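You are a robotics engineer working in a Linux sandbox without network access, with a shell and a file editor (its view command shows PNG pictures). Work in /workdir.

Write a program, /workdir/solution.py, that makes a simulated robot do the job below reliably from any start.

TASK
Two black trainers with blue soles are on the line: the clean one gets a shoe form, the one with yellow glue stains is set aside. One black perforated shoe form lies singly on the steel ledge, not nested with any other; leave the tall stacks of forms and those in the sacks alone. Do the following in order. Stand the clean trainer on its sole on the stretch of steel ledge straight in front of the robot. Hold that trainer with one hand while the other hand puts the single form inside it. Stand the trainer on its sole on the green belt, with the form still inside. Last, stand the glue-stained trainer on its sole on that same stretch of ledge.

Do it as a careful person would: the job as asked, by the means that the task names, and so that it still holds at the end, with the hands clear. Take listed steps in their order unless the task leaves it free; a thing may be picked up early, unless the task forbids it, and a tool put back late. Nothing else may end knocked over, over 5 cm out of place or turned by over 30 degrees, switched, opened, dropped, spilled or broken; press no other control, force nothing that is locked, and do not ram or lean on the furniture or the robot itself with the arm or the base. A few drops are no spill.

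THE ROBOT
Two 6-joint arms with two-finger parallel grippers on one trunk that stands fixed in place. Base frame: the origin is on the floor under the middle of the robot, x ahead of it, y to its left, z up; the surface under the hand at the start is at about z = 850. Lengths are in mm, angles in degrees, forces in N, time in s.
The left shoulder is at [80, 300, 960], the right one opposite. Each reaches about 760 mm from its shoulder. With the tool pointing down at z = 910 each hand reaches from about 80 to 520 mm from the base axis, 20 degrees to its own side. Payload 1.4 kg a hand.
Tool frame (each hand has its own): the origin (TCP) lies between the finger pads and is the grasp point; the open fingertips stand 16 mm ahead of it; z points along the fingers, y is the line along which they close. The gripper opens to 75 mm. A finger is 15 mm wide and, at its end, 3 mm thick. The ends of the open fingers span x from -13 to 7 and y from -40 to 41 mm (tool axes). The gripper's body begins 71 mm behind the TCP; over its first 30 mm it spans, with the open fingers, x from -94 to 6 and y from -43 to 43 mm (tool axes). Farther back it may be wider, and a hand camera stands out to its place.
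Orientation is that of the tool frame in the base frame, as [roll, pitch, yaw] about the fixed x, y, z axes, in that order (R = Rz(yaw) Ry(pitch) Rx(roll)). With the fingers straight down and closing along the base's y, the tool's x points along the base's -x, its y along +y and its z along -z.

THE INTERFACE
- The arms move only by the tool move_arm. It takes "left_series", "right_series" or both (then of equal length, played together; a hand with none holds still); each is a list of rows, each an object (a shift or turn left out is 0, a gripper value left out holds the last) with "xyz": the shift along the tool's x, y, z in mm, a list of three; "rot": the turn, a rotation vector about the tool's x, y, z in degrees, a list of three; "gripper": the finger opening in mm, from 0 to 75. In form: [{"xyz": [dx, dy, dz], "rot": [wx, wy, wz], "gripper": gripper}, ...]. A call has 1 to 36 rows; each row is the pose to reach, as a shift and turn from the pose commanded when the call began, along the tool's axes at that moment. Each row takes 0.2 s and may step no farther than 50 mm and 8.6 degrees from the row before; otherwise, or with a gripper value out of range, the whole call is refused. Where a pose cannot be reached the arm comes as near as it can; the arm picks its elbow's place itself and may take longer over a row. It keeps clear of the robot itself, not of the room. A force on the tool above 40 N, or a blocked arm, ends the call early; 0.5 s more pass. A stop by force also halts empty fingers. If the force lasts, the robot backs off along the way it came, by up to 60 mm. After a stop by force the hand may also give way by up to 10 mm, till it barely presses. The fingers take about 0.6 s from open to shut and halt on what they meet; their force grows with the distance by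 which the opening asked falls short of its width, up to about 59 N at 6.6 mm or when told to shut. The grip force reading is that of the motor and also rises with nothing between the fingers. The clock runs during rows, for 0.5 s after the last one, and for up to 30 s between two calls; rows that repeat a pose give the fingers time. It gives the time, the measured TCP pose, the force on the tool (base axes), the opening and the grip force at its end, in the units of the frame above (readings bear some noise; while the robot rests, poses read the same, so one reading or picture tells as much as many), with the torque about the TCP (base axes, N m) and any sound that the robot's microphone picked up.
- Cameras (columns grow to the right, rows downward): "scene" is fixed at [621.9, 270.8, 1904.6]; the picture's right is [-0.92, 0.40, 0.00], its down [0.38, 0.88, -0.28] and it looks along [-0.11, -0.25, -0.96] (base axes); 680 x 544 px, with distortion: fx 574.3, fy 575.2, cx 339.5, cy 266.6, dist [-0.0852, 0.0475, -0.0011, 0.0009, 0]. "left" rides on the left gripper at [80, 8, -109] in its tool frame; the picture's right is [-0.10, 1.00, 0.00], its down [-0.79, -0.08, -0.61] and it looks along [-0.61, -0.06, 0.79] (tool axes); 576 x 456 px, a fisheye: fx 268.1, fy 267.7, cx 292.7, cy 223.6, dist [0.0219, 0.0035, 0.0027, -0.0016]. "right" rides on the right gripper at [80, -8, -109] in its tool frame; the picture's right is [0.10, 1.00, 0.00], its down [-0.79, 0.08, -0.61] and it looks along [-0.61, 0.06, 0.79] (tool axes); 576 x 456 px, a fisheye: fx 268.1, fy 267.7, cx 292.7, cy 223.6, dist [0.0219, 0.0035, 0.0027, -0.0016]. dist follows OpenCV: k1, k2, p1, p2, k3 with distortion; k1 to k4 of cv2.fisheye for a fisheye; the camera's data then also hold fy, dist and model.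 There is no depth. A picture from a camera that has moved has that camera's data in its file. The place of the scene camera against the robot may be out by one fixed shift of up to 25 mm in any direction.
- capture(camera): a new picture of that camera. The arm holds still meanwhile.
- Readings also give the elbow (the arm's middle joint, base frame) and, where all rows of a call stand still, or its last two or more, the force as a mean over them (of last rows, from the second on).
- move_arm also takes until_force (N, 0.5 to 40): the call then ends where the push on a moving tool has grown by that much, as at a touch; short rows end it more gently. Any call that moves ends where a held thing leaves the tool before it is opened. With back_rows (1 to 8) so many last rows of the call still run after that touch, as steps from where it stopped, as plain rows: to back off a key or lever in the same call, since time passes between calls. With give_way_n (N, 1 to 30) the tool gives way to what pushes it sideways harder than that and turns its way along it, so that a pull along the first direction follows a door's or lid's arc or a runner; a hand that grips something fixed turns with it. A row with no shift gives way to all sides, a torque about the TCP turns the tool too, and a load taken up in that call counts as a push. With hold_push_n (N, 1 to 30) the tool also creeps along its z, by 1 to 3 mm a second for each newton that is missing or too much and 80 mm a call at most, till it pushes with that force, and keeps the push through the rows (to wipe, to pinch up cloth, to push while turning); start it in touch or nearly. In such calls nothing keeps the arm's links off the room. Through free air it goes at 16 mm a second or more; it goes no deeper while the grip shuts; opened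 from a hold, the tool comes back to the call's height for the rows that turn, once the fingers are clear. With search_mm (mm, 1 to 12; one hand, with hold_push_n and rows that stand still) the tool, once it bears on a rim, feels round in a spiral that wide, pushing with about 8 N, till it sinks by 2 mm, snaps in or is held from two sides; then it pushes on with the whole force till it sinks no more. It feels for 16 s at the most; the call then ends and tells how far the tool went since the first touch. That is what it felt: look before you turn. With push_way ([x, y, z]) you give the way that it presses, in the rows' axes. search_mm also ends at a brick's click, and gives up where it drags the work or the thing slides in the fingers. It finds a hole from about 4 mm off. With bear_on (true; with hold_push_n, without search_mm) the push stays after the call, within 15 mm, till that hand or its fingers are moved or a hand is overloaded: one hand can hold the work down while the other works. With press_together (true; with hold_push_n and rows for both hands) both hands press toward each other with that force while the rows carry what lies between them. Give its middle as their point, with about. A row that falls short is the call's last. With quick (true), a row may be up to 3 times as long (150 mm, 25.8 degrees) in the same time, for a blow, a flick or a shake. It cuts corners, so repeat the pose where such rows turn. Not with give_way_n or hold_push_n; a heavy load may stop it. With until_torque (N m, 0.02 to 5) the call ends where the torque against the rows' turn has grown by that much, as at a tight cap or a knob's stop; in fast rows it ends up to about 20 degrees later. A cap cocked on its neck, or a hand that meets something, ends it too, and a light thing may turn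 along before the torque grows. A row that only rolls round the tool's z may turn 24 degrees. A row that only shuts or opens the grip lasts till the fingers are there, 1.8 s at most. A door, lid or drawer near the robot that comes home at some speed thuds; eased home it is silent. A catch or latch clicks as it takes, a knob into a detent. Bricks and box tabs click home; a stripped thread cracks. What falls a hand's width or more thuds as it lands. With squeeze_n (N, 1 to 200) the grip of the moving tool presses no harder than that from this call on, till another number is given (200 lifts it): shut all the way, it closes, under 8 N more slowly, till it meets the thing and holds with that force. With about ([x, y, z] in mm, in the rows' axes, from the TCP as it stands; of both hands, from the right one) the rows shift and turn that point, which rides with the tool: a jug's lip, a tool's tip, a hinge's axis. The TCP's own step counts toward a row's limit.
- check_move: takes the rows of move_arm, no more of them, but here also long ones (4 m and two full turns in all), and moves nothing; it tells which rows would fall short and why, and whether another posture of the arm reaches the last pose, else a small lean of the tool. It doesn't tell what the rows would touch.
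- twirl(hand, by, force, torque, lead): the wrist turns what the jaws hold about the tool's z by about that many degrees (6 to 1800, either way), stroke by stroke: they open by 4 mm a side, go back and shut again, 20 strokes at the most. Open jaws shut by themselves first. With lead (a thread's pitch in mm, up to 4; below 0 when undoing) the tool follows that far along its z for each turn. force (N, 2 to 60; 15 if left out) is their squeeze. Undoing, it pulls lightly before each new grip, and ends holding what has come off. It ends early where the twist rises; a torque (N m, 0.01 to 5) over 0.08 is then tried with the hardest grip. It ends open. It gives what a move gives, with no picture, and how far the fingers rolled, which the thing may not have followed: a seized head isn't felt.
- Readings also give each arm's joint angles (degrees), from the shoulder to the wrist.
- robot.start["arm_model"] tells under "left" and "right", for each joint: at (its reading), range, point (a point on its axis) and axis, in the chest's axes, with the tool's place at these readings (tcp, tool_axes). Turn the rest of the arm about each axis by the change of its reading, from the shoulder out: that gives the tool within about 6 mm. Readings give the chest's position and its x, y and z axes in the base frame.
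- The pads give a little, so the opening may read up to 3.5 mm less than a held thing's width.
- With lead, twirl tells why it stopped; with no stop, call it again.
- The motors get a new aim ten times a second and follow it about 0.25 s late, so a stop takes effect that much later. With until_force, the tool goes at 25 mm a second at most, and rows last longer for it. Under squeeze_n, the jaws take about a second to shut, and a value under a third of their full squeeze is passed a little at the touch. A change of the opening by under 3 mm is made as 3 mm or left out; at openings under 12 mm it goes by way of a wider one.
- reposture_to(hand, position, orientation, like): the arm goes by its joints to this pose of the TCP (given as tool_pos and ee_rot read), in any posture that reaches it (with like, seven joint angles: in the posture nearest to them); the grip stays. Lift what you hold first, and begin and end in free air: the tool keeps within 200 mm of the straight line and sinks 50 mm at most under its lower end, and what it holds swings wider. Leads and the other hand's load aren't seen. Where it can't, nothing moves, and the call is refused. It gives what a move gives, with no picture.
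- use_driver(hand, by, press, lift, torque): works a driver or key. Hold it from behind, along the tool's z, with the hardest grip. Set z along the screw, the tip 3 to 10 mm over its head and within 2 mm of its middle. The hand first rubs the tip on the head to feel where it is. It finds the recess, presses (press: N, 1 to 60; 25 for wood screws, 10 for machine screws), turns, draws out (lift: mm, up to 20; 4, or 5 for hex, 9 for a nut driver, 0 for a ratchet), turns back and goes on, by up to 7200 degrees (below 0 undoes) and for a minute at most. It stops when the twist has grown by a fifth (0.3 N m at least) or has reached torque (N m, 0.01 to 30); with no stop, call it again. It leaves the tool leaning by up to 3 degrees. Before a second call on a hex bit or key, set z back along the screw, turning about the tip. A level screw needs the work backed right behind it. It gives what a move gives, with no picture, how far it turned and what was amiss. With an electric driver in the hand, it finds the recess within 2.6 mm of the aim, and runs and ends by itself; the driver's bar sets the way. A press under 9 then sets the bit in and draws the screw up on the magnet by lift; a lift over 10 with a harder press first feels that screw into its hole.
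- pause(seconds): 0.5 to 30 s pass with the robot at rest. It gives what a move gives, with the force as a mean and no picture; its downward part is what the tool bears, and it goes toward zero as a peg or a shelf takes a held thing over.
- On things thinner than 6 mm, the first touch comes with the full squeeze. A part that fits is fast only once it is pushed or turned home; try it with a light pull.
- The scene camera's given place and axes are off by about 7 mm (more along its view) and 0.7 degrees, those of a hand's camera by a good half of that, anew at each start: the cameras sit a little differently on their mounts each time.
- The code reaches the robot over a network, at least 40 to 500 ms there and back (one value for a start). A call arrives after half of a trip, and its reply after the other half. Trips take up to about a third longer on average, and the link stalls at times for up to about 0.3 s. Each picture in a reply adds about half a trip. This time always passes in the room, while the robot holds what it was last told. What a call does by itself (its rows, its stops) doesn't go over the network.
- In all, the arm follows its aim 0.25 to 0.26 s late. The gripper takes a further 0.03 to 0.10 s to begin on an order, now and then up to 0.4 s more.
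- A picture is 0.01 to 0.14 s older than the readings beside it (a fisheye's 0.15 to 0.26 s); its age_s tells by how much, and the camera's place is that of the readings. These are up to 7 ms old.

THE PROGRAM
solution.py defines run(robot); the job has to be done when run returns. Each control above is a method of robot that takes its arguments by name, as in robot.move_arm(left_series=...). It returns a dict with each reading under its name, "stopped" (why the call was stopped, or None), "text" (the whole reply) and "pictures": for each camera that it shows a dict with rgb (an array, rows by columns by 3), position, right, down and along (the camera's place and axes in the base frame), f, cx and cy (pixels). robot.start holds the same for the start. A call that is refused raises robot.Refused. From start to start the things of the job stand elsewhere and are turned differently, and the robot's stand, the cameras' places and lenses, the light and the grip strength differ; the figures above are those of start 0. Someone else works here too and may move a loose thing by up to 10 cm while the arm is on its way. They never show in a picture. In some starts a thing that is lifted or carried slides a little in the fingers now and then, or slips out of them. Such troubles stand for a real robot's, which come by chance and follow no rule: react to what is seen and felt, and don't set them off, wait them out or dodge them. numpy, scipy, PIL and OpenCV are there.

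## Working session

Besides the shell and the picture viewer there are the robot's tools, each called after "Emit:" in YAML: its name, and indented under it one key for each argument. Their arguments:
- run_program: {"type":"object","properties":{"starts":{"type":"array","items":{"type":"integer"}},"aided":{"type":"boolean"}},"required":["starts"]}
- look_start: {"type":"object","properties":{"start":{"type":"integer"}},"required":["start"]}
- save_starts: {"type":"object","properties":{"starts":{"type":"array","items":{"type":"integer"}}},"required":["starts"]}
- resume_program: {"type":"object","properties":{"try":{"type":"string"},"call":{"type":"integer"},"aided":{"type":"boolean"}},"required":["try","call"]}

Start 0 reads:
time_s: 0.0
left_tool_pos: [498.5, 300.7, 889.0]
left_ee_rot: [179.6, 0.3, 179.6]
left_contact_force: [0.7, 0.8, 1.0]
left_wrist_torque: [0.04, 0.07, -0.05]
left_finger_gap: 75.0
left_grip_force: 0.1
left_joint angles: [0.1, 52.4, 0.0, 49.5, 77.8, 90.4, -0.3]
left_elbow: [289.0, 300.0, 1120.8]
right_tool_pos: [387.3, -222.6, 884.1]
right_ee_rot: [179.8, -0.1, -180.0]
right_contact_force: [-0.7, -0.4, -0.3]
right_wrist_torque: [0.03, -0.04, 0.02]
right_finger_gap: 75.0
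right_grip_force: 0.0
right_joint angles: [11.7, 26.5, 0.0, 93.9, 59.7, 89.8, 11.7]
right_elbow: [194.9, -271.9, 1196.1]
chest position: [-0.2, 0.2, 960.1]
chest axes: [[1.0, 0.0, 0.0], [0.0, 1.0, 0.0], [0.0, 0.0, 1.0]]
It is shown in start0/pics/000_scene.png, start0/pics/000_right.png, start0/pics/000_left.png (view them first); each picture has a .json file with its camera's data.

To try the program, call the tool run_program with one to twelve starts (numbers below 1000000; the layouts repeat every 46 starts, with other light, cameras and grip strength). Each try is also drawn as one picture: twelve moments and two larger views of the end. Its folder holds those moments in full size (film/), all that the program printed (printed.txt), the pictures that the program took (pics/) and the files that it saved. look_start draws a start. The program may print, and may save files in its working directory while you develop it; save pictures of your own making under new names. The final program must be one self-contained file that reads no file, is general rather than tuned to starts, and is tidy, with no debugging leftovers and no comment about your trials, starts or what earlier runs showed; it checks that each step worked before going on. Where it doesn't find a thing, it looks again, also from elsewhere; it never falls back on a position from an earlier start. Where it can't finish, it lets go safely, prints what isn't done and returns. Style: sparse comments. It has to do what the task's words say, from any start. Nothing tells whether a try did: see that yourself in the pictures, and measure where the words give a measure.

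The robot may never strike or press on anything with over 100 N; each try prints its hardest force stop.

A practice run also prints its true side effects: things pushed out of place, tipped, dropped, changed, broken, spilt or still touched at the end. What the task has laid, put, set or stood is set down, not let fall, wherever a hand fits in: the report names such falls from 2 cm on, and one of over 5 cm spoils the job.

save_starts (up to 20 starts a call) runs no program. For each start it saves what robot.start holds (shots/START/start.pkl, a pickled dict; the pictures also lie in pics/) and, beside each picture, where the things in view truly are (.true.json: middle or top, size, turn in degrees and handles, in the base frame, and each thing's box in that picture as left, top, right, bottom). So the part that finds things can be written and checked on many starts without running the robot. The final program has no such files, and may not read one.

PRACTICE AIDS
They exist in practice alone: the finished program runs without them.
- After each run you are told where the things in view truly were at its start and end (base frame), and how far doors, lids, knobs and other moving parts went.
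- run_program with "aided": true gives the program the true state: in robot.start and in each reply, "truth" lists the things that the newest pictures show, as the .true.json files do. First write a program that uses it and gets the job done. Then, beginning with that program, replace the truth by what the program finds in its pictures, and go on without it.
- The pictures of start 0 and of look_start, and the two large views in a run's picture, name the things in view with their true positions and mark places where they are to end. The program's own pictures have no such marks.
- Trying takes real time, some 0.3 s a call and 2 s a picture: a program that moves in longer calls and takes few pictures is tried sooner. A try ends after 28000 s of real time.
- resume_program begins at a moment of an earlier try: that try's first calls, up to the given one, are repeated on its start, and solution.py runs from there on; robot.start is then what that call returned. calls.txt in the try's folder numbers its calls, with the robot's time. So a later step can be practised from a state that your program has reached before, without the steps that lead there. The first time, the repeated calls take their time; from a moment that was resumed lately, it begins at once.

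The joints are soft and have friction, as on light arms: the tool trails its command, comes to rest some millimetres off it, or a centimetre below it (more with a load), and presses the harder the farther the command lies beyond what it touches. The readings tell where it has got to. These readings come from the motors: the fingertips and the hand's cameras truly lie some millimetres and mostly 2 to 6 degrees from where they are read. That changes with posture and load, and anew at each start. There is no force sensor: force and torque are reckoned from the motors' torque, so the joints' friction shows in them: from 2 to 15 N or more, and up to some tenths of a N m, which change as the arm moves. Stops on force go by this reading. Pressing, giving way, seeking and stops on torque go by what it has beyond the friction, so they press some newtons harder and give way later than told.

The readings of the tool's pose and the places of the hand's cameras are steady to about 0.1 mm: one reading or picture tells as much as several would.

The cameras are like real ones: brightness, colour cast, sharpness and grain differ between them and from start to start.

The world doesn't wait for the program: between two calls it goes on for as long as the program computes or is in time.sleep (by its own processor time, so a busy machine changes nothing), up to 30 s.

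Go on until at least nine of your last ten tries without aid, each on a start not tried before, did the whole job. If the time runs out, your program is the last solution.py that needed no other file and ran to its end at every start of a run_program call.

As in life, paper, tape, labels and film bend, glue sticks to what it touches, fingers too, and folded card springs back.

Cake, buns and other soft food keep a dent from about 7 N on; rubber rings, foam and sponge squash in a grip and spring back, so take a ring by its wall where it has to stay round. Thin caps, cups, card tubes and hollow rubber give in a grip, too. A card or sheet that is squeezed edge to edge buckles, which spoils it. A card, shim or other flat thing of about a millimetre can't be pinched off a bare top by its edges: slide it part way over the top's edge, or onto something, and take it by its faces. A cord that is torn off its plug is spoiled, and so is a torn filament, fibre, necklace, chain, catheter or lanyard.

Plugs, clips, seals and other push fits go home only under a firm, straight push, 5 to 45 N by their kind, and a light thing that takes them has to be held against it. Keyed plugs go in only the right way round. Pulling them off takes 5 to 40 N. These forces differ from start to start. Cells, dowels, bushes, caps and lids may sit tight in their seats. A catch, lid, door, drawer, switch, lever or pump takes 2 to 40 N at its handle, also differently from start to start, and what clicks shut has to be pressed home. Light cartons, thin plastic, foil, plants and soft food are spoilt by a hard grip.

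```bash
cd /workdir; ls -laR . | head -50; cat start0/pics/*.json; nproc; free -g; python3 -c "import cv2, numpy, scipy; print(cv2.__version__, numpy.__version__, scipy.__version__)"; pip list 2>/dev/null | head -80
```

```text
.:
total 16
drwxr-xr-x  4 agent agent 4096 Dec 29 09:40 .
drwxr-xr-x 22 root  root  4096 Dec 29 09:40 ..
drwxr-xr-x  2 agent agent 4096 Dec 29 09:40 pics
drwxr-xr-x  3 agent agent 4096 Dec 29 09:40 start0

./pics:
total 8
drwxr-xr-x 2 agent agent 4096 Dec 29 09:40 .
drwxr-xr-x 4 agent agent 4096 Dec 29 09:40 ..

./start0:
total 12
drwxr-xr-x 3 agent agent 4096 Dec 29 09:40 .
drwxr-xr-x 4 agent agent 4096 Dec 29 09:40 ..
drwxr-xr-x 2 agent agent 4096 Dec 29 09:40 pics

./start0/pics:
total 1152
drwxr-xr-x 2 agent agent   4096 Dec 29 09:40 .
drwxr-xr-x 3 agent agent   4096 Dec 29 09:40 ..
-rw-r--r-- 1 agent agent    272 Jan  1  1970 000_left.json
-rw-r--r-- 1 agent agent 339694 Jan  1  1970 000_left.png
-rw-r--r-- 1 agent agent    272 Jan  1  1970 000_right.json
-rw-r--r-- 1 agent agent 324402 Jan  1  1970 000_right.png
-rw-r--r-- 1 agent agent    274 Jan  1  1970 000_scene.json
-rw-r--r-- 1 agent agent 489606 Jan  1  1970 000_scene.png
{"position": [417.3, 307.2, 997.8], "right": [0.1041, 0.9946, 0.0089], "down": [0.7828, -0.0875, 0.6161], "along": [0.6135, -0.0571, -0.7877], "f": 268.1, "cx": 292.7, "cy": 223.6, "fy": 267.7, "dist": [0.0219, 0.0035, 0.0027, -0.0016], "model": "fisheye", "age_s": 0.228}{"position": [307.1, -230.7, 993.5], "right": [-0.0977, 0.9952, 0.0048], "down": [0.7879, 0.0744, 0.6113], "along": [0.6081, 0.0635, -0.7913], "f": 268.1, "cx": 292.7, "cy": 223.6, "fy": 267.7, "dist": [0.0219, 0.0035, 0.0027, -0.0016], "model": "fisheye", "age_s": 0.233}{"position": [621.9, 270.8, 1904.6], "right": [-0.9171, 0.3986, 0.0], "down": [0.383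, 0.8813, -0.2768], "along": [-0.1103, -0.2539, -0.9609], "f": 574.3, "cx": 339.5, "cy": 266.6, "fy": 575.2, "dist": [-0.0852, 0.0475, -0.0011, 0.0009, 0], "model": "radial", "age_s": 0.132}2
               total        used        free      shared  buff/cache   available
Mem:               3           0           3           0           0           3
Swap:              0           0           0
4.12.0 2.3.5 1.16.1
```

View /workdir/start0/pics/000_scene.png

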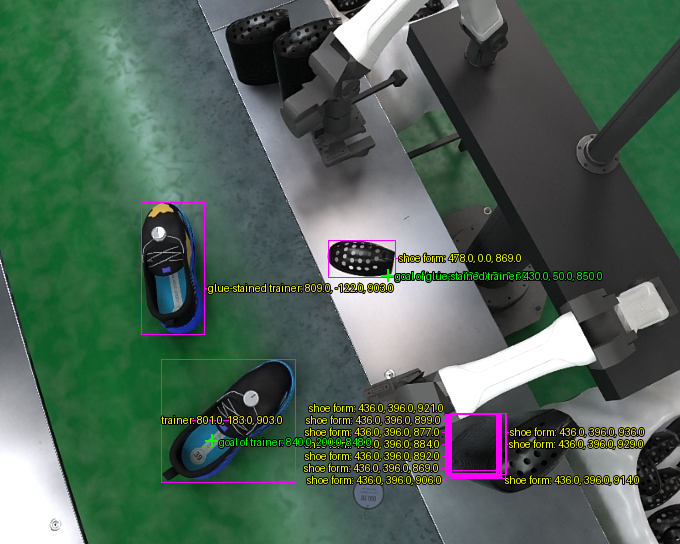

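View /workdir/start0/pics/000_right.png

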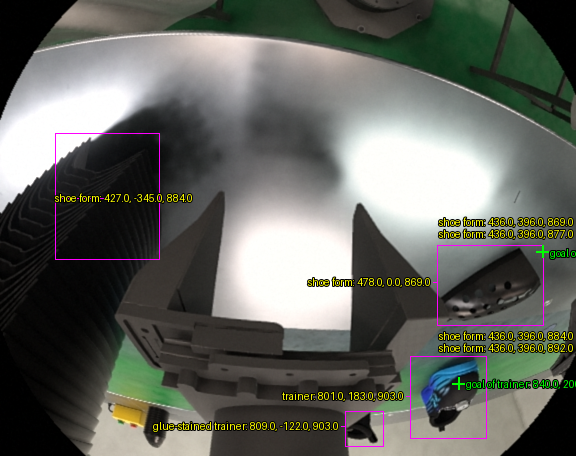

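View /workdir/start0/pics/000_left.png

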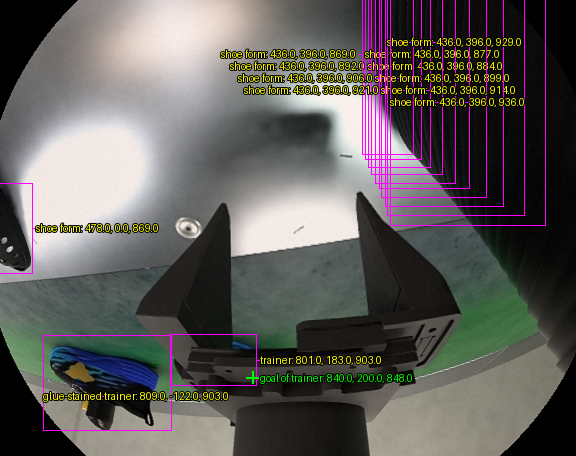

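Emit:
save_starts:
  starts: [0,1,2,3,4,5,6,7,8,9,10,11,12,13,14,15,16,17,18,19]

```text
shots/0: start.pkl, pics/000_scene.true.json, pics/000_right.true.json, pics/000_left.true.json
shots/1: start.pkl, pics/000_scene.true.json, pics/000_right.true.json, pics/000_left.true.json
shots/2: start.pkl, pics/000_scene.true.json, pics/000_right.true.json, pics/000_left.true.json
shots/3: start.pkl, pics/000_scene.true.json, pics/000_right.true.json, pics/000_left.true.json
shots/4: start.pkl, pics/000_scene.true.json, pics/000_right.true.json, pics/000_left.true.json
shots/5: start.pkl, pics/000_scene.true.json, pics/000_right.true.json, pics/000_left.true.json
shots/6: start.pkl, pics/000_scene.true.json, pics/000_right.true.json, pics/000_left.true.json
shots/7: start.pkl, pics/000_scene.true.json, pics/000_right.true.json, pics/000_left.true.json
shots/8: start.pkl, pics/000_scene.true.json, pics/000_right.true.json, pics/000_left.true.json
shots/9: start.pkl, pics/000_scene.true.json, pics/000_right.true.json, pics/000_left.true.json
shots/10: start.pkl, pics/000_scene.true.json, pics/000_right.true.json, pics/000_left.true.json
shots/11: start.pkl, pics/000_scene.true.json, pics/000_right.true.json, pics/000_left.true.json
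shots/12: start.pkl, pics/000_scene.true.json, pics/000_right.true.json, pics/000_left.true.json
shots/13: start.pkl, pics/000_scene.true.json, pics/000_right.true.json, pics/000_left.true.json
shots/14: start.pkl, pics/000_scene.true.json, pics/000_right.true.json, pics/000_left.true.json
shots/15: start.pkl, pics/000_scene.true.json, pics/000_right.true.json, pics/000_left.true.json
shots/16: start.pkl, pics/000_scene.true.json, pics/000_right.true.json, pics/000_left.true.json
shots/17: start.pkl, pics/000_scene.true.json, pics/000_right.true.json, pics/000_left.true.json
shots/18: start.pkl, pics/000_scene.true.json, pics/000_right.true.json, pics/000_left.true.json
shots/19: start.pkl, pics/000_scene.true.json, pics/000_right.true.json, pics/000_left.true.json
```

```bash
cd /workdir; ls -R shots/0; cat shots/0/pics/000_scene.true.json; echo; python3 -c "
import pickle
d=pickle.load(open('shots/0/start.pkl','rb'))
for k,v in d.items():
    if k=='pictures':
        for c,p in v.items(): print(c,{a:(b if a!='rgb' else b.shape) for a,b in p.items()})
    else: print(k,repr(v))
"
```

```text
shots/0:
pics
start.pkl

shots/0/pics:
000_left.json
000_left.png
000_left.true.json
000_right.json
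000_right.png
000_right.true.json
000_scene.json
000_scene.png
000_scene.true.json
{"time_s": 0.0, "things": [{"name": "trainer", "centre": [801.0, 183.0, 903.0], "size": [96.0, 261.0, 111.0], "yaw": 110.0, "tilt": 0, "foot_top_z": [848.0, 959.0], "box": [161, 359, 295, 482]}, {"name": "steel ledge", "top": [430.0, 50.0, 850.0], "size": [580.0, 250.0], "yaw": -90.0}, {"name": "shoe form", "centre": [478.0, 0.0, 869.0], "size": [69.0, 125.0, 39.0], "yaw": -123.0, "tilt": 0, "foot_top_z": [850.0, 889.0], "box": [328, 240, 395, 277]}, {"name": "green belt", "top": [840.0, 200.0, 848.0], "size": [2400.0, 540.0], "yaw": -90.0}, {"name": "glue-stained trainer", "centre": [809.0, -122.0, 903.0], "size": [96.0, 261.0, 111.0], "yaw": 170.0, "tilt": 0, "foot_top_z": [848.0, 959.0], "box": [141, 202, 204, 334]}, {"name": "shoe form", "centre": [436.0, 396.0, 884.0], "size": [69.0, 125.0, 39.0], "yaw": -78.0, "tilt": 0, "foot_top_z": [865.0, 904.0], "box": [446, 414, 497, 475]}, {"name": "shoe form", "centre": [436.0, 396.0, 892.0], "size": [69.0, 125.0, 39.0], "yaw": -78.0, "tilt": 0, "foot_top_z": [872.0, 911.0], "box": [446, 414, 498, 475]}, {"name": "shoe form", "centre": [436.0, 396.0, 877.0], "size": [69.0, 125.0, 39.0], "yaw": -78.0, "tilt": 0, "foot_top_z": [857.0, 896.0], "box": [446, 414, 496, 475]}, {"name": "shoe form", "centre": [436.0, 396.0, 899.0], "size": [69.0, 125.0, 39.0], "yaw": -78.0, "tilt": 0, "foot_top_z": [879.0, 919.0], "box": [447, 414, 499, 470]}, {"name": "shoe form", "centre": [436.0, 396.0, 869.0], "size": [69.0, 125.0, 39.0], "yaw": -78.0, "tilt": 0, "foot_top_z": [850.0, 889.0], "box": [445, 414, 496, 473]}, {"name": "shoe form", "centre": [436.0, 396.0, 906.0], "size": [69.0, 125.0, 39.0], "yaw": -78.0, "tilt": 0, "foot_top_z": [887.0, 926.0], "box":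 [448, 414, 500, 475]}, {"name": "shoe form", "centre": [436.0, 396.0, 914.0], "size": [69.0, 125.0, 39.0], "yaw": -78.0, "tilt": 0, "foot_top_z": [894.0, 934.0], "box": [449, 414, 501, 476]}, {"name": "shoe form", "centre": [436.0, 396.0, 921.0], "size": [69.0, 125.0, 39.0], "yaw": -78.0, "tilt": 0, "foot_top_z": [902.0, 941.0], "box": [450, 414, 501, 477]}, {"name": "shoe form", "centre": [436.0, 396.0, 929.0], "size": [69.0, 125.0, 39.0], "yaw": -78.0, "tilt": 0, "foot_top_z": [909.0, 949.0], "box": [451, 413, 505, 478]}, {"name": "shoe form", "centre": [436.0, 396.0, 936.0], "size": [69.0, 125.0, 39.0], "yaw": -78.0, "tilt": 0, "foot_top_z": [916.0, 956.0], "box": [451, 413, 506, 474]}, {"name": "shoe form", "centre": [427.0, -345.0, 884.0], "size": [69.0, 125.0, 39.0], "yaw": -100.0, "tilt": 0, "foot_top_z": [865.0, 904.0]}]}
stopped None
text 'time_s: 0.0\nleft_tool_pos: [498.5, 300.7, 889.0]\nleft_ee_rot: [179.6, 0.3, 179.6]\nleft_contact_force: [0.7, 0.8, 1.0]\nleft_wrist_torque: [0.04, 0.07, -0.05]\nleft_finger_gap: 75.0\nleft_grip_force: 0.1\nleft_joint angles: [0.1, 52.4, 0.0, 49.5, 77.8, 90.4, -0.3]\nleft_elbow: [289.0, 300.0, 1120.8]\nright_tool_pos: [387.3, -222.6, 884.1]\nright_ee_rot: [179.8, -0.1, -180.0]\nright_contact_force: [-0.7, -0.4, -0.3]\nright_wrist_torque: [0.03, -0.04, 0.02]\nright_finger_gap: 75.0\nright_grip_force: 0.0\nright_joint angles: [11.7, 26.5, 0.0, 93.9, 59.7, 89.8, 11.7]\nright_elbow: [194.9, -271.9, 1196.1]\nchest position: [-0.2, 0.2, 960.1]\nchest axes: [[1.0, 0.0, 0.0], [0.0, 1.0, 0.0], [0.0, 0.0, 1.0]]'
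time_s 0.0
left_tool_pos [498.5, 300.7, 889.0]
left_ee_rot [179.6, 0.3, 179.6]
left_contact_force [0.7, 0.8, 1.0]
left_wrist_torque [0.04, 0.07, -0.05]
left_finger_gap 75.0
left_grip_force 0.1
left_joint angles [0.1, 52.4, 0.0, 49.5, 77.8, 90.4, -0.3]
left_elbow [289.0, 300.0, 1120.8]
right_tool_pos [387.3, -222.6, 884.1]
right_ee_rot [179.8, -0.1, -180.0]
right_contact_force [-0.7, -0.4, -0.3]
right_wrist_torque [0.03, -0.04, 0.02]
right_finger_gap 75.0
right_grip_force 0.0
right_joint angles [11.7, 26.5, 0.0, 93.9, 59.7, 89.8, 11.7]
right_elbow [194.9, -271.9, 1196.1]
chest position [-0.2, 0.2, 960.1]
chest axes [[1.0, 0.0, 0.0], [0.0, 1.0, 0.0], [0.0, 0.0, 1.0]]
scene {'position': array([ 621.9,  270.8, 1904.6]), 'right': array([-0.9171,  0.3986,  0.    ]), 'down': array([ 0.383 ,  0.8813, -0.2768]), 'along': array([-0.1103, -0.2539, -0.9609]), 'f': 574.3, 'cx': 339.5, 'cy': 266.6, 'fy': 575.2, 'dist': array([-0.0852,  0.0475, -0.0011,  0.0009,  0.    ]), 'model': 'radial', 'age_s': 0.132, 'rgb': (544, 680, 3)}
right {'position': array([ 307.1, -230.7,  993.5]), 'right': array([-0.0977,  0.9952,  0.0048]), 'down': array([0.7879, 0.0744, 0.6113]), 'along': array([ 0.6081,  0.0635, -0.7913]), 'f': 268.1, 'cx': 292.7, 'cy': 223.6, 'fy': 267.7, 'dist': array([ 0.0219,  0.0035,  0.0027, -0.0016]), 'model': 'fisheye', 'age_s': 0.233, 'rgb': (456, 576, 3)}
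left {'position': array([417.3, 307.2, 997.8]), 'right': array([0.1041, 0.9946, 0.0089]), 'down': array([ 0.7828, -0.0875,  0.6161]), 'along': array([ 0.6135, -0.0571, -0.7877]), 'f': 268.1, 'cx': 292.7, 'cy': 223.6, 'fy': 267.7, 'dist': array([ 0.0219,  0.0035,  0.0027, -0.0016]), 'model': 'fisheye', 'age_s': 0.228, 'rgb': (456, 576, 3)}
arm_model {'left': {'at': [0.11, 52.37, 0.0, 49.54, 77.77, 90.42, -0.25], 'range': [[-148.0, 173.0], [-88.0, 118.0], [0.0, 0.0], [2.0, 175.0], [-88.0, 88.0], [2.0, 178.0], [-118.0, 118.0]], 'point': [[60.0, 300.0, -40.9], [80.0, 299.9, 0.0], [80.0, 299.9, 0.0], [289.1, 299.5, 161.2], [541.2, 299.0, 169.3], [581.1, 299.0, 95.5], [541.8, 299.3, 60.0]], 'axis': [[0.0, 0.0, -1.0], [0.002, 1.0, 0.0], [0.0, 0.0, 0.0], [0.002, 1.0, 0.0], [0.002, 1.0, 0.0], [1.0, -0.002, 0.0055], [-0.0055, -0.0074, 1.0]], 'slides': [False, False, False, False, False, False, False], 'tcp': [498.5, 300.6, -71.2], 'tool_axes': [[-1.0, 0.0063, -0.0055], [0.0063, 1.0, 0.0074], [0.0055, 0.0074, -1.0]]}, 'right': {'at': [11.68, 26.49, 0.0, 93.88, 59.69, 89.76, 11.67], 'range': [[-148.0, 173.0], [-88.0, 118.0], [0.0, 0.0], [2.0, 175.0], [-88.0, 88.0], [2.0, 178.0], [-118.0, 118.0]], 'point': [[60.0, -300.0, -40.9], [79.6, -295.9, 0.0], [79.6, -295.9, 0.0], [194.9, -272.1, 236.3], [431.6, -223.2, 164.2], [470.2, -215.2, 90.2], [431.5, -223.1, 54.9]], 'axis': [[0.0, 0.0, 1.0], [-0.2025, 0.9793, 0.0], [0.0, 0.0, 0.0], [-0.2025, 0.9793, 0.0], [-0.2025, 0.9793, 0.0], [-0.9793, -0.2025, 0.0009], [-0.0017, 0.0039, -1.0]], 'slides': [False, False, False, False, False, False, False], 'tcp': [387.3, -222.5, -76.0], 'tool_axes': [[-1.0, -0.0001, 0.0017], [-0.0001, 1.0, 0.0039], [-0.0017, 0.0039, -1.0]]}}
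```

Emit:
save_starts:
  starts: [20,21,22,23,24,25,26,27,28,29,30,31,32,33,34,35,36,37,38,39]

```text
shots/20: start.pkl, pics/000_scene.true.json, pics/000_right.true.json, pics/000_left.true.json
start 21: the simulator could not run this start; take another
shots/22: start.pkl, pics/000_scene.true.json, pics/000_right.true.json, pics/000_left.true.json
shots/23: start.pkl, pics/000_scene.true.json, pics/000_right.true.json, pics/000_left.true.json
shots/24: start.pkl, pics/000_scene.true.json, pics/000_right.true.json, pics/000_left.true.json
shots/25: start.pkl, pics/000_scene.true.json, pics/000_right.true.json, pics/000_left.true.json
shots/26: start.pkl, pics/000_scene.true.json, pics/000_right.true.json, pics/000_left.true.json
shots/27: start.pkl, pics/000_scene.true.json, pics/000_right.true.json, pics/000_left.true.json
shots/28: start.pkl, pics/000_scene.true.json, pics/000_right.true.json, pics/000_left.true.json
shots/29: start.pkl, pics/000_scene.true.json, pics/000_right.true.json, pics/000_left.true.json
shots/30: start.pkl, pics/000_scene.true.json, pics/000_right.true.json, pics/000_left.true.json
shots/31: start.pkl, pics/000_scene.true.json, pics/000_right.true.json, pics/000_left.true.json
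shots/32: start.pkl, pics/000_scene.true.json, pics/000_right.true.json, pics/000_left.true.json
shots/33: start.pkl, pics/000_scene.true.json, pics/000_right.true.json, pics/000_left.true.json
shots/34: start.pkl, pics/000_scene.true.json, pics/000_right.true.json, pics/000_left.true.json
shots/35: start.pkl, pics/000_scene.true.json, pics/000_right.true.json, pics/000_left.true.json
shots/36: start.pkl, pics/000_scene.true.json, pics/000_right.true.json, pics/000_left.true.json
shots/37: start.pkl, pics/000_scene.true.json, pics/000_right.true.json, pics/000_left.true.json
shots/38: start.pkl, pics/000_scene.true.json, pics/000_right.true.json, pics/000_left.true.json
shots/39: start.pkl, pics/000_scene.true.json, pics/000_right.true.json, pics/000_left.true.json
```

```bash
cd /workdir; mkdir -p dev view; cat > dev/summ.py <<'E'
import json,pickle,glob,sys
import numpy as np
for s in sorted(int(x.split('/')[1]) for x in glob.glob('shots/*')):
    t=json.load(open(f'shots/{s}/pics/000_scene.true.json'))['things']
    d=pickle.load(open(f'shots/{s}/start.pkl','rb'))
    o=[]
    for x in t:
        if x['name'] in('trainer','glue-stained trainer'): o.append(f"{x['name'][:4]} {x['centre']} y{x['yaw']} t{x['tilt']}")
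    fs=[x for x in t if x['name']=='shoe form']
    f=fs[0]
    o.append(f"form {f['centre']} y{f['yaw']} t{f['tilt']} n{len(fs)}")
    for x in t:
        if 'top' in x: o.append(f"{x['name'][:5]} {x['top']} {x['yaw']}")
    print(s,' | '.join(o).replace('.0',''))
    print('    ',sorted({(x['centre'][0],x['centre'][1]) for x in fs[1:]}), d['left_tool_pos'],d['right_tool_pos'],d['chest position'],d['pictures']['scene']['position'],d['pictures']['scene']['f'])
E
python3 dev/summ.py
```

```text
0 trai [801, 183, 903] y110 t0 | glue [809, -122, 903] y170 t0 | form [478, 0, 869] y-123 t0 n12 | steel [430, 50, 850] -90 | green [840, 200, 848] -90
     [(427.0, -345.0), (436.0, 396.0)] [498.5, 300.7, 889.0] [387.3, -222.6, 884.1] [-0.2, 0.2, 960.1] [ 621.9  270.8 1904.6] 574.3
1 trai [771, -31, 903] y-93 t0 | glue [693, -241, 903] y-56 t0 | form [414, -43, 869] y-63 t0 n12 | steel [430, -50, 850] -90 | green [840, 100, 848] -90
     [(436.0, 296.0)] [380.1, 410.0, 886.5] [397.6, -301.1, 884.4] [-0.2, -0.1, 960.1] [ 730.4  311.5 1908.4] 668.2
2 trai [813, 119, 903] y150 t0 | glue [713, -185, 903] y42 t0 | form [370, -28, 869] y-45 t0 n13 | steel [430, -50, 850] -90
     [(436.0, 296.0)] [378.8, 408.0, 885.9] [393.6, -301.9, 884.4] [-0.0, 0.0, 960.0] [ 221.3  147.5 1878.8] 524.4
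3 trai [758, 25, 903] y36 t0 | glue [786, -258, 903] y57 t0 | form [445, -25, 869] y-19 t0 n12 | steel [430, -50, 850] -90 | green [840, 100, 848] -90
     [(436.0, 296.0)] [378.5, 411.7, 886.7] [396.8, -301.2, 884.4] [-0.1, 0.1, 960.0] [ 560.9  304.7 1993.2] 653.0
4 trai [782, 165, 903] y-16 t0 | glue [724, -147, 903] y-154 t0 | form [398, 48, 869] y120 t0 n13 | steel [430, 50, 850] -90
     [(427.0, -345.0), (436.0, 396.0)] [496.9, 299.5, 887.3] [389.2, -221.3, 884.5] [0.1, -0.0, 959.9] [ 608.6  -43.2 1928.1] 430.0
5 trai [734, 83, 903] y115 t0 | glue [690, -179, 903] y151 t0 | form [461, -55, 869] y88 t0 n12 | steel [430, -50, 850] -90 | green [840, 100, 848] -90
     [(436.0, 296.0)] [378.7, 409.9, 885.0] [396.3, -302.9, 884.2] [-0.0, 0.1, 960.1] [ 566.3  -39.8 1938.3] 502.8
6 trai [712, 63, 903] y36 t0 | glue [655, -269, 903] y-157 t0 | form [399, -84, 869] y140 t0 n12 | steel [430, -50, 850] -90 | green [840, 100, 848] -90
     [(436.0, 296.0)] [378.6, 410.5, 886.1] [398.2, -302.8, 884.3] [-0.1, -0.0, 960.0] [ 863.5   73.4 1899. ] 614.5
7 trai [731, 77, 903] y-125 t0 | glue [773, -252, 903] y12 t0 | form [455, -68, 869] y-61 t0 n13 | steel [430, -100, 850] -90
     [(436.0, 246.0)] [377.6, 407.9, 886.5] [397.5, -300.8, 884.3] [0.2, -0.1, 960.2] [ 601.  -213.3 1981.4] 465.4
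8 trai [728, 108, 903] y-63 t0 | glue [710, -228, 903] y4 t0 | form [398, 7, 869] y35 t0 n12 | steel [430, -50, 850] -90 | green [840, 100, 848] -90
     [(436.0, 296.0)] [378.7, 411.3, 887.3] [397.5, -302.0, 884.5] [-0.0, 0.1, 959.9] [ 308.9   30.5 1930. ] 525.5
9 trai [786, -41, 903] y70 t0 | glue [805, -302, 903] y69 t0 | form [483, 83, 869] y10 t0 n12 | steel [430, -50, 850] -90 | green [840, 100, 848] -90
     [(436.0, 296.0)] [380.5, 409.4, 887.4] [398.1, -300.7, 884.5] [0.1, -0.0, 959.9] [ 319.2  108.3 2014.5] 523.6
10 trai [713, 12, 903] y149 t0 | glue [754, -234, 903] y-103 t0 | form [423, -21, 869] y-95 t0 n12 | steel [430, -50, 850] -90 | green [840, 100, 848] -90
     [(436.0, 296.0)] [379.1, 408.9, 886.1] [397.2, -302.3, 884.5] [0.0, 0.0, 959.9] [ 321.6  156.9 1959.4] 570.3
11 trai [814, 146, 903] y48 t0 | glue [769, -146, 903] y-37 t0 | form [447, 59, 869] y-165 t0 n12 | steel [430, -50, 850] -90 | green [840, 100, 848] -90
     [(436.0, 296.0)] [378.3, 408.2, 887.1] [397.9, -298.2, 884.5] [0.2, -0.1, 960.1] [ 583.2   98.7 1946. ] 546.0
12 trai [725, 110, 903] y-166 t0 | glue [693, -185, 903] y128 t0 | form [499, 126, 869] y39 t0 n12 | steel [430, 50, 850] -90 | green [840, 200, 848] -90
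     [(436.0, 396.0)] [498.0, 297.1, 889.9] [390.7, -220.4, 888.8] [-0.1, -0.0, 960.0] [ 631.2  336.2 1886.3] 643.6
13 trai [692, 135, 903] y34 t0 | glue [720, -205, 903] y67 t0 | form [450, 11, 869] y-22 t0 n12 | steel [430, 50, 850] -90 | green [840, 200, 848] -90
     [(436.0, 396.0)] [497.5, 299.9, 887.7] [384.9, -222.9, 884.4] [0.1, 0.0, 960.0] [ 364.4 -133.1 1938.8] 532.1
14 trai [831, 294, 903] y136 t0 | glue [737, -47, 903] y-31 t0 | form [484, 163, 869] y140 t0 n12 | steel [430, 250, 850] -90 | green [840, 400, 848] -90
     [(487.0, -257.0)] [398.5, 302.6, 885.6] [306.4, -302.0, 884.5] [0.0, -0.0, 960.0] [ 828.1 -138.7 1961.3] 514.2
15 trai [824, 233, 903] y-178 t0 | glue [806, -101, 903] y113 t0 | form [476, 169, 869] y121 t0 n12 | steel [430, 150, 850] -90 | green [840, 300, 848] -90
     [(427.0, -245.0), (487.0, -357.0)] [397.1, 300.1, 886.0] [291.9, -377.2, 884.7] [-0.2, -0.3, 960.0] [ 801.1  315.4 1944. ] 552.5
16 trai [812, 196, 903] y84 t0 | glue [797, -95, 903] y143 t0 | form [375, 84, 869] y85 t0 n12 | steel [430, 50, 850] -90 | green [840, 200, 848] -90
     [(436.0, 396.0)] [497.3, 299.1, 884.1] [383.3, -222.7, 882.6] [-0.1, -0.2, 960.1] [ 336.1  -92.7 1904.7] 414.7
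17 trai [744, 167, 903] y-61 t0 | glue [755, -152, 903] y12 t0 | form [505, -12, 869] y1 t0 n13 | steel [430, 50, 850] -90
     [(427.0, -345.0), (436.0, 396.0)] [497.5, 300.0, 885.5] [388.7, -222.3, 885.7] [0.1, 0.1, 959.9] [ 231.1  -79.  1873.5] 464.9
18 trai [806, 96, 903] y50 t0 | glue [741, -168, 903] y131 t0 | form [390, 3, 869] y-31 t0 n12 | steel [430, 50, 850] -90 | green [840, 200, 848] -90
     [(427.0, -345.0), (436.0, 396.0)] [498.8, 296.3, 889.6] [387.0, -221.4, 884.8] [-0.0, -0.0, 960.1] [ 657.7  -56.8 1937.2] 439.8
19 trai [694, 129, 903] y154 t0 | glue [704, -124, 903] y-84 t0 | form [472, 100, 869] y-116 t0 n12 | steel [430, 0, 850] -90 | green [840, 150, 848] -90
     [(427.0, -395.0), (436.0, 346.0)] [388.4, 220.7, 886.3] [498.0, -298.1, 873.5] [-0.1, 0.1, 960.1] [ 559.9  -52.6 1904.3] 474.9
20 trai [688, 127, 903] y-72 t0 | glue [742, -117, 903] y-75 t0 | form [464, -101, 869] y0 t0 n12 | steel [430, -50, 850] -90 | green [840, 100, 848] -90
     [(436.0, 296.0)] [378.0, 411.3, 885.9] [394.3, -297.4, 884.3] [-0.2, 0.1, 959.9] [ 589.  -176.9 1903.9] 484.8
22 trai [831, 251, 903] y70 t0 | glue [780, -100, 903] y163 t0 | form [432, 12, 869] y-40 t0 n12 | steel [430, 50, 850] -90 | green [840, 200, 848] -90
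     [(427.0, -345.0), (436.0, 396.0)] [498.9, 297.1, 886.3] [386.6, -221.5, 884.4] [0.0, 0.0, 959.9] [ 759.9 -167.3 1892.5] 482.4
23 trai [663, 142, 904] y-74 t1 | glue [649, -132, 903] y150 t0 | form [472, -63, 869] y26 t0 n12 | steel [430, 0, 850] -90 | green [840, 150, 848] -90
     [(427.0, -395.0), (436.0, 346.0)] [386.5, 222.7, 885.1] [497.8, -297.1, 876.4] [0.1, 0.0, 960.2] [ 427.8 -165.8 1879.3] 605.6
24 trai [728, -30, 903] y58 t0 | glue [810, -277, 903] y116 t0 | form [417, -29, 869] y123 t0 n12 | steel [430, -50, 850] -90 | green [840, 100, 848] -90
     [(436.0, 296.0)] [380.1, 409.0, 886.6] [397.4, -300.5, 884.8] [-0.1, -0.2, 960.0] [ 310.6  -73.8 2008.8] 568.0
25 trai [751, 34, 903] y-150 t0 | glue [827, -209, 903] y-93 t0 | form [397, -48, 869] y-29 t0 n12 | steel [480, -100, 850] -90 | green [890, 50, 848] -90
     [(486.0, 246.0)] [378.5, 408.2, 885.1] [396.9, -301.3, 884.6] [0.1, 0.1, 960.1] [ 431.7 -121.3 1951.6] 528.3
26 trai [722, 73, 903] y149 t0 | glue [765, -250, 903] y177 t0 | form [465, 144, 869] y90 t0 n12 | steel [430, -50, 850] -90 | green [840, 100, 848] -90
     [(436.0, 296.0)] [376.7, 408.4, 891.5] [397.5, -300.5, 884.1] [0.0, -0.0, 960.2] [ 608.9   -6.2 1998.6] 611.3
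27 trai [710, 133, 903] y176 t0 | glue [700, -185, 903] y-97 t0 | form [482, 219, 869] y92 t0 n12 | steel [430, 50, 850] -90 | green [840, 200, 848] -90
     [(427.0, -345.0), (436.0, 396.0)] [498.0, 299.1, 887.2] [387.6, -221.6, 884.2] [0.1, -0.0, 959.9] [ 595.5   62.2 1935.4] 570.1
28 trai [782, 167, 903] y-123 t0 | glue [807, -133, 903] y-77 t0 | form [532, 89, 869] y-114 t0 n13 | steel [480, 0, 850] -90
     [(486.0, 346.0)] [386.9, 222.4, 886.2] [306.2, -298.8, 884.2] [-0.0, 0.2, 959.9] [ 573.6 -337.3 1867.7] 591.0
29 trai [780, 201, 903] y24 t0 | glue [742, -145, 903] y161 t0 | form [438, 144, 869] y-55 t0 n13 | steel [430, 50, 850] -90
     [(427.0, -345.0), (436.0, 396.0)] [497.0, 299.5, 884.0] [387.1, -222.1, 884.3] [0.1, -0.2, 960.0] [ 659.8    4.6 1923.4] 451.5
30 trai [790, 117, 903] y-57 t0 | glue [787, -152, 903] y162 t0 | form [480, 151, 869] y146 t0 n13 | steel [430, 0, 850] -90
     [(427.0, -395.0), (436.0, 346.0)] [388.2, 220.9, 886.3] [498.3, -297.9, 873.8] [0.2, -0.1, 960.0] [ 802.5  213.6 1864.2] 572.1
31 trai [688, 120, 903] y83 t0 | glue [779, -194, 903] y141 t0 | form [406, -106, 869] y99 t0 n12 | steel [430, -50, 850] -90 | green [840, 100, 848] -90
     [(436.0, 296.0)] [378.0, 411.9, 886.4] [399.3, -302.9, 884.5] [-0.1, 0.0, 960.1] [ 538.1  203.6 1993.2] 643.6
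32 trai [819, 185, 903] y-79 t0 | glue [791, -95, 903] y61 t0 | form [504, 339, 869] y92 t0 n12 | steel [430, 150, 850] -90 | green [840, 300, 848] -90
     [(427.0, -245.0), (487.0, -357.0)] [393.9, 299.9, 890.0] [294.9, -378.2, 885.3] [0.0, -0.2, 960.1] [ 320.4  308.  1944.1] 490.7
33 trai [760, 83, 903] y-27 t0 | glue [740, -241, 903] y157 t0 | form [508, 91, 869] y6 t0 n12 | steel [480, 0, 850] -90 | green [890, 150, 848] -90
     [(486.0, 346.0)] [386.8, 222.1, 885.7] [302.8, -301.4, 884.3] [0.0, 0.2, 960.1] [ 485.3  -78.3 1940. ] 532.2
34 trai [823, 200, 903] y-93 t0 | glue [787, -101, 903] y-120 t0 | form [483, 124, 869] y171 t0 n12 | steel [430, 150, 850] -90 | green [840, 300, 848] -90
     [(427.0, -245.0), (487.0, -357.0)] [398.6, 300.2, 885.7] [292.1, -377.5, 884.6] [0.0, 0.1, 959.9] [ 658.4  -37.2 2014.3] 487.9
35 trai [730, 16, 903] y-93 t0 | glue [759, -226, 903] y15 t0 | form [416, -4, 869] y-29 t0 n12 | steel [430, -100, 850] -90 | green [840, 50, 848] -90
     [(436.0, 246.0)] [375.7, 405.8, 889.3] [400.1, -297.7, 875.4] [0.0, 0.1, 960.1] [ 328.7 -107.3 1961.3] 531.0
36 trai [720, 129, 903] y61 t0 | glue [694, -162, 903] y117 t0 | form [458, 57, 869] y172 t0 n13 | steel [430, 0, 850] -90
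     [(427.0, -395.0), (436.0, 346.0)] [386.7, 223.2, 885.5] [496.8, -299.1, 873.7] [0.0, 0.0, 960.2] [ 422.6 -323.9 1842.7] 580.7
37 trai [799, 249, 903] y90 t0 | glue [791, -93, 903] y-158 t0 | form [377, 289, 869] y-158 t0 n13 | steel [430, 150, 850] -90
     [(427.0, -245.0), (487.0, -357.0)] [304.7, 300.6, 886.5] [290.3, -377.0, 883.6] [0.0, -0.1, 960.2] [1002.2  -38.5 2287.8] 647.8
38 trai [656, 67, 903] y16 t0 | glue [670, -266, 903] y5 t0 | form [463, -62, 869] y175 t0 n12 | steel [430, -50, 850] -90 | green [840, 100, 848] -90
     [(436.0, 296.0)] [378.0, 411.7, 885.7] [393.9, -297.3, 884.3] [0.3, -0.1, 959.8] [ 245.1  111.7 1954.5] 605.1
39 trai [762, 92, 903] y-10 t0 | glue [802, -166, 903] y82 t0 | form [419, 69, 869] y-89 t0 n12 | steel [430, -50, 850] -90 | green [840, 100, 848] -90
     [(436.0, 296.0)] [378.1, 407.7, 885.1] [397.8, -302.9, 884.0] [-0.1, -0.0, 960.0] [ 424.9  188.9 1938. ] 594.0
```

Emit:
save_starts:
  starts: [40,41,42,43,44,45,46,47,48,49,50,51,52,53,54,55,56,57,58,59]

```text
shots/40: start.pkl, pics/000_scene.true.json, pics/000_right.true.json, pics/000_left.true.json
shots/41: start.pkl, pics/000_scene.true.json, pics/000_right.true.json, pics/000_left.true.json
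shots/42: start.pkl, pics/000_scene.true.json, pics/000_right.true.json, pics/000_left.true.json
shots/43: start.pkl, pics/000_scene.true.json, pics/000_right.true.json, pics/000_left.true.json
shots/44: start.pkl, pics/000_scene.true.json, pics/000_right.true.json, pics/000_left.true.json
shots/45: start.pkl, pics/000_scene.true.json, pics/000_right.true.json, pics/000_left.true.json
shots/46: start.pkl, pics/000_scene.true.json, pics/000_right.true.json, pics/000_left.true.json
shots/47: start.pkl, pics/000_scene.true.json, pics/000_right.true.json, pics/000_left.true.json
shots/48: start.pkl, pics/000_scene.true.json, pics/000_right.true.json, pics/000_left.true.json
shots/49: start.pkl, pics/000_scene.true.json, pics/000_right.true.json, pics/000_left.true.json
shots/50: start.pkl, pics/000_scene.true.json, pics/000_right.true.json, pics/000_left.true.json
shots/51: start.pkl, pics/000_scene.true.json, pics/000_right.true.json, pics/000_left.true.json
shots/52: start.pkl, pics/000_scene.true.json, pics/000_right.true.json, pics/000_left.true.json
shots/53: start.pkl, pics/000_scene.true.json, pics/000_right.true.json, pics/000_left.true.json
shots/54: start.pkl, pics/000_scene.true.json, pics/000_right.true.json, pics/000_left.true.json
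shots/55: start.pkl, pics/000_scene.true.json, pics/000_right.true.json, pics/000_left.true.json
shots/56: start.pkl, pics/000_scene.true.json, pics/000_right.true.json, pics/000_left.true.json
shots/57: start.pkl, pics/000_scene.true.json, pics/000_right.true.json, pics/000_left.true.json
shots/58: start.pkl, pics/000_scene.true.json, pics/000_right.true.json, pics/000_left.true.json
shots/59: start.pkl, pics/000_scene.true.json, pics/000_right.true.json, pics/000_left.true.json
```

```bash
cd /workdir; cat > dev/mont.py <<'E'
import sys,cv2,numpy as np
def mont(files,out,cols=3,scale=1.0,labels=None):
    ims=[cv2.imread(f) if isinstance(f,str) else f for f in files]
    h=max(i.shape[0] for i in ims);w=max(i.shape[1] for i in ims)
    rows=(len(ims)+cols-1)//cols
    M=np.zeros((rows*h,cols*w,3),np.uint8)
    for k,i in enumerate(ims):
        i=i.copy()
        l=labels[k] if labels else (files[k][-34:] if isinstance(files[k],str) else str(k))
        cv2.putText(i,l,(4,16),cv2.FONT_HERSHEY_SIMPLEX,0.5,(0,255,255),1)
        M[k//cols*h:k//cols*h+i.shape[0],k%cols*w:k%cols*w+i.shape[1]]=i
    if scale!=1: M=cv2.resize(M,None,fx=scale,fy=scale,interpolation=cv2.INTER_AREA if scale<1 else cv2.INTER_CUBIC)
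    cv2.imwrite(out,M)
if __name__=='__main__':
    mont(sys.argv[4:],sys.argv[1],int(sys.argv[2]),float(sys.argv[3]))
E
python3 dev/mont.py view/m1.png 3 1 shots/{0,1,2,3,4,5}/pics/000_scene.png; python3 dev/mont.py view/m2.png 4 0.7 shots/{6,7,8,9,14,15,16,17,25,28,36,37}/pics/000_scene.png; python3 dev/summ.py | tail -40
```

```text
40 trai [774, 104, 903] y94 t0 | glue [811, -118, 903] y-80 t0 | form [512, 116, 869] y25 t0 n12 | steel [430, -50, 850] -90 | green [840, 100, 848] -90
     [(436.0, 296.0)] [379.9, 410.1, 885.0] [394.5, -297.1, 884.5] [0.0, 0.0, 960.1] [ 630.9   20.4 1939.8] 523.0
41 trai [748, 85, 903] y75 t0 | glue [701, -232, 903] y-127 t0 | form [490, 102, 869] y96 t0 n12 | steel [430, -50, 850] -90 | green [840, 100, 848] -90
     [(436.0, 296.0)] [378.9, 409.8, 885.9] [393.3, -298.8, 884.3] [-0.1, 0.1, 960.1] [ 636.4  237.4 1953.7] 648.7
42 trai [752, -28, 903] y81 t0 | glue [686, -197, 903] y-85 t0 | form [384, -12, 869] y-38 t0 n12 | steel [430, -50, 850] -90 | green [840, 100, 848] -90
     [(436.0, 296.0)] [380.0, 412.6, 886.7] [397.5, -302.8, 884.5] [0.1, -0.1, 960.3] [ 320.9   39.5 1903.6] 490.7
43 trai [750, 115, 903] y-102 t0 | glue [834, -204, 903] y-97 t0 | form [457, 69, 869] y28 t0 n12 | steel [430, -50, 850] -90 | green [840, 100, 848] -90
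     [(436.0, 296.0)] [377.7, 411.4, 885.9] [397.3, -300.9, 884.4] [-0.1, 0.1, 960.0] [ 547.8  305.4 1956.1] 608.9
44 trai [820, 325, 903] y87 t0 | glue [758, 50, 903] y-144 t0 | form [410, 285, 869] y-154 t0 n12 | steel [430, 150, 850] -90 | green [840, 300, 848] -90
     [(427.0, -245.0), (487.0, -357.0)] [307.4, 302.4, 884.4] [293.0, -375.6, 884.4] [0.1, 0.1, 960.0] [ 779.8 -167.4 1977.3] 584.3
45 trai [693, 172, 903] y138 t0 | glue [720, -119, 903] y-101 t0 | form [461, 210, 869] y169 t0 n13 | steel [430, 150, 850] -90
     [(427.0, -245.0), (487.0, -357.0)] [397.7, 300.6, 884.8] [293.3, -375.4, 884.3] [0.1, -0.2, 960.1] [ 179.4  -15.7 1931. ] 593.5
46 trai [801, 183, 903] y110 t0 | glue [809, -122, 903] y170 t0 | form [478, 0, 869] y-123 t0 n12 | steel [430, 50, 850] -90 | green [840, 200, 848] -90
     [(427.0, -345.0), (436.0, 396.0)] [499.1, 299.9, 891.9] [387.3, -222.5, 884.0] [0.1, -0.1, 959.9] [ 660.4   89.6 1930.8] 478.8
47 trai [771, -31, 903] y-93 t0 | glue [693, -241, 903] y-56 t0 | form [414, -43, 869] y-63 t0 n12 | steel [430, -50, 850] -90 | green [840, 100, 848] -90
     [(436.0, 296.0)] [378.0, 411.6, 885.3] [397.5, -302.1, 884.3] [-0.1, -0.0, 960.0] [ 281.6 -108.2 1926.4] 493.5
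48 trai [813, 119, 903] y150 t0 | glue [713, -185, 903] y42 t0 | form [370, -28, 869] y-45 t0 n13 | steel [430, -50, 850] -90
     [(436.0, 296.0)] [379.5, 408.6, 887.2] [393.5, -299.7, 884.5] [-0.0, 0.1, 959.9] [ 640.6   42.2 1945.7] 473.5
49 trai [758, 25, 903] y36 t0 | glue [786, -258, 903] y57 t0 | form [445, -25, 869] y-19 t0 n12 | steel [430, -50, 850] -90 | green [840, 100, 848] -90
     [(436.0, 296.0)] [379.4, 410.3, 885.8] [396.7, -300.7, 884.5] [0.0, 0.1, 960.1] [ 247.1   26.8 1985.9] 545.4
50 trai [782, 165, 903] y-16 t0 | glue [724, -147, 903] y-154 t0 | form [398, 48, 869] y120 t0 n13 | steel [430, 50, 850] -90
     [(427.0, -345.0), (436.0, 396.0)] [495.5, 301.0, 885.7] [388.9, -220.8, 883.9] [-0.1, -0.1, 960.0] [ 338.7  -99.  1906.1] 438.1
51 trai [734, 83, 903] y115 t0 | glue [690, -179, 903] y151 t0 | form [461, -55, 869] y88 t0 n12 | steel [430, -50, 850] -90 | green [840, 100, 848] -90
     [(436.0, 296.0)] [379.8, 409.1, 885.7] [396.0, -302.7, 884.3] [0.0, 0.0, 959.8] [ 831.6  -74.8 1879.5] 504.5
52 trai [712, 63, 903] y36 t0 | glue [655, -269, 903] y-157 t0 | form [399, -84, 869] y140 t0 n12 | steel [430, -50, 850] -90 | green [840, 100, 848] -90
     [(436.0, 296.0)] [378.9, 409.1, 885.4] [398.1, -302.5, 884.5] [-0.1, 0.1, 960.1] [ 275.   193.4 1925. ] 490.5
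53 trai [731, 77, 903] y-125 t0 | glue [773, -252, 903] y12 t0 | form [455, -68, 869] y-61 t0 n12 | steel [430, -100, 850] -90 | green [840, 50, 848] -90
     [(436.0, 246.0)] [380.7, 407.1, 885.8] [397.5, -300.7, 884.3] [-0.1, -0.1, 960.0] [ 702.9   21.4 1992.8] 605.8
54 trai [728, 108, 903] y-63 t0 | glue [710, -228, 903] y4 t0 | form [398, 7, 869] y35 t0 n12 | steel [430, -50, 850] -90 | green [840, 100, 848] -90
     [(436.0, 296.0)] [378.6, 411.2, 886.6] [397.1, -303.1, 884.2] [-0.1, -0.1, 960.1] [ 580.5 -207.4 1924.1] 469.7
55 trai [786, -41, 903] y70 t0 | glue [805, -302, 903] y69 t0 | form [483, 83, 869] y10 t0 n12 | steel [430, -50, 850] -90 | green [840, 100, 848] -90
     [(436.0, 296.0)] [378.5, 412.0, 887.0] [398.0, -302.9, 884.4] [-0.1, 0.0, 960.1] [ 350.8  110.9 2023.2] 529.4
56 trai [713, 12, 903] y149 t0 | glue [754, -234, 903] y-103 t0 | form [423, -21, 869] y-95 t0 n12 | steel [430, -50, 850] -90 | green [840, 100, 848] -90
     [(436.0, 296.0)] [381.9, 412.6, 889.4] [397.6, -300.2, 884.6] [0.0, -0.1, 960.1] [ 796.5  279.3 1923.1] 648.4
57 trai [814, 146, 903] y48 t0 | glue [769, -146, 903] y-37 t0 | form [447, 59, 869] y-165 t0 n12 | steel [430, -50, 850] -90 | green [840, 100, 848] -90
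     [(436.0, 296.0)] [379.3, 411.8, 886.9] [397.7, -298.3, 884.6] [-0.2, 0.1, 959.9] [ 792.8  274.3 1885. ] 564.2
58 trai [725, 110, 903] y-166 t0 | glue [693, -185, 903] y128 t0 | form [499, 126, 869] y39 t0 n12 | steel [430, 50, 850] -90 | green [840, 200, 848] -90
     [(427.0, -345.0), (436.0, 396.0)] [498.0, 299.0, 884.2] [387.4, -222.9, 884.8] [-0.2, -0.1, 960.1] [ 438.5   37.4 1952.7] 517.2
59 trai [692, 135, 903] y34 t0 | glue [720, -205, 903] y67 t0 | form [450, 11, 869] y-22 t0 n12 | steel [430, 50, 850] -90 | green [840, 200, 848] -90
     [(436.0, 396.0)] [498.0, 297.4, 887.3] [385.1, -220.9, 884.5] [0.0, 0.1, 960.0] [ 546.2 -114.  1955.2] 458.7
```

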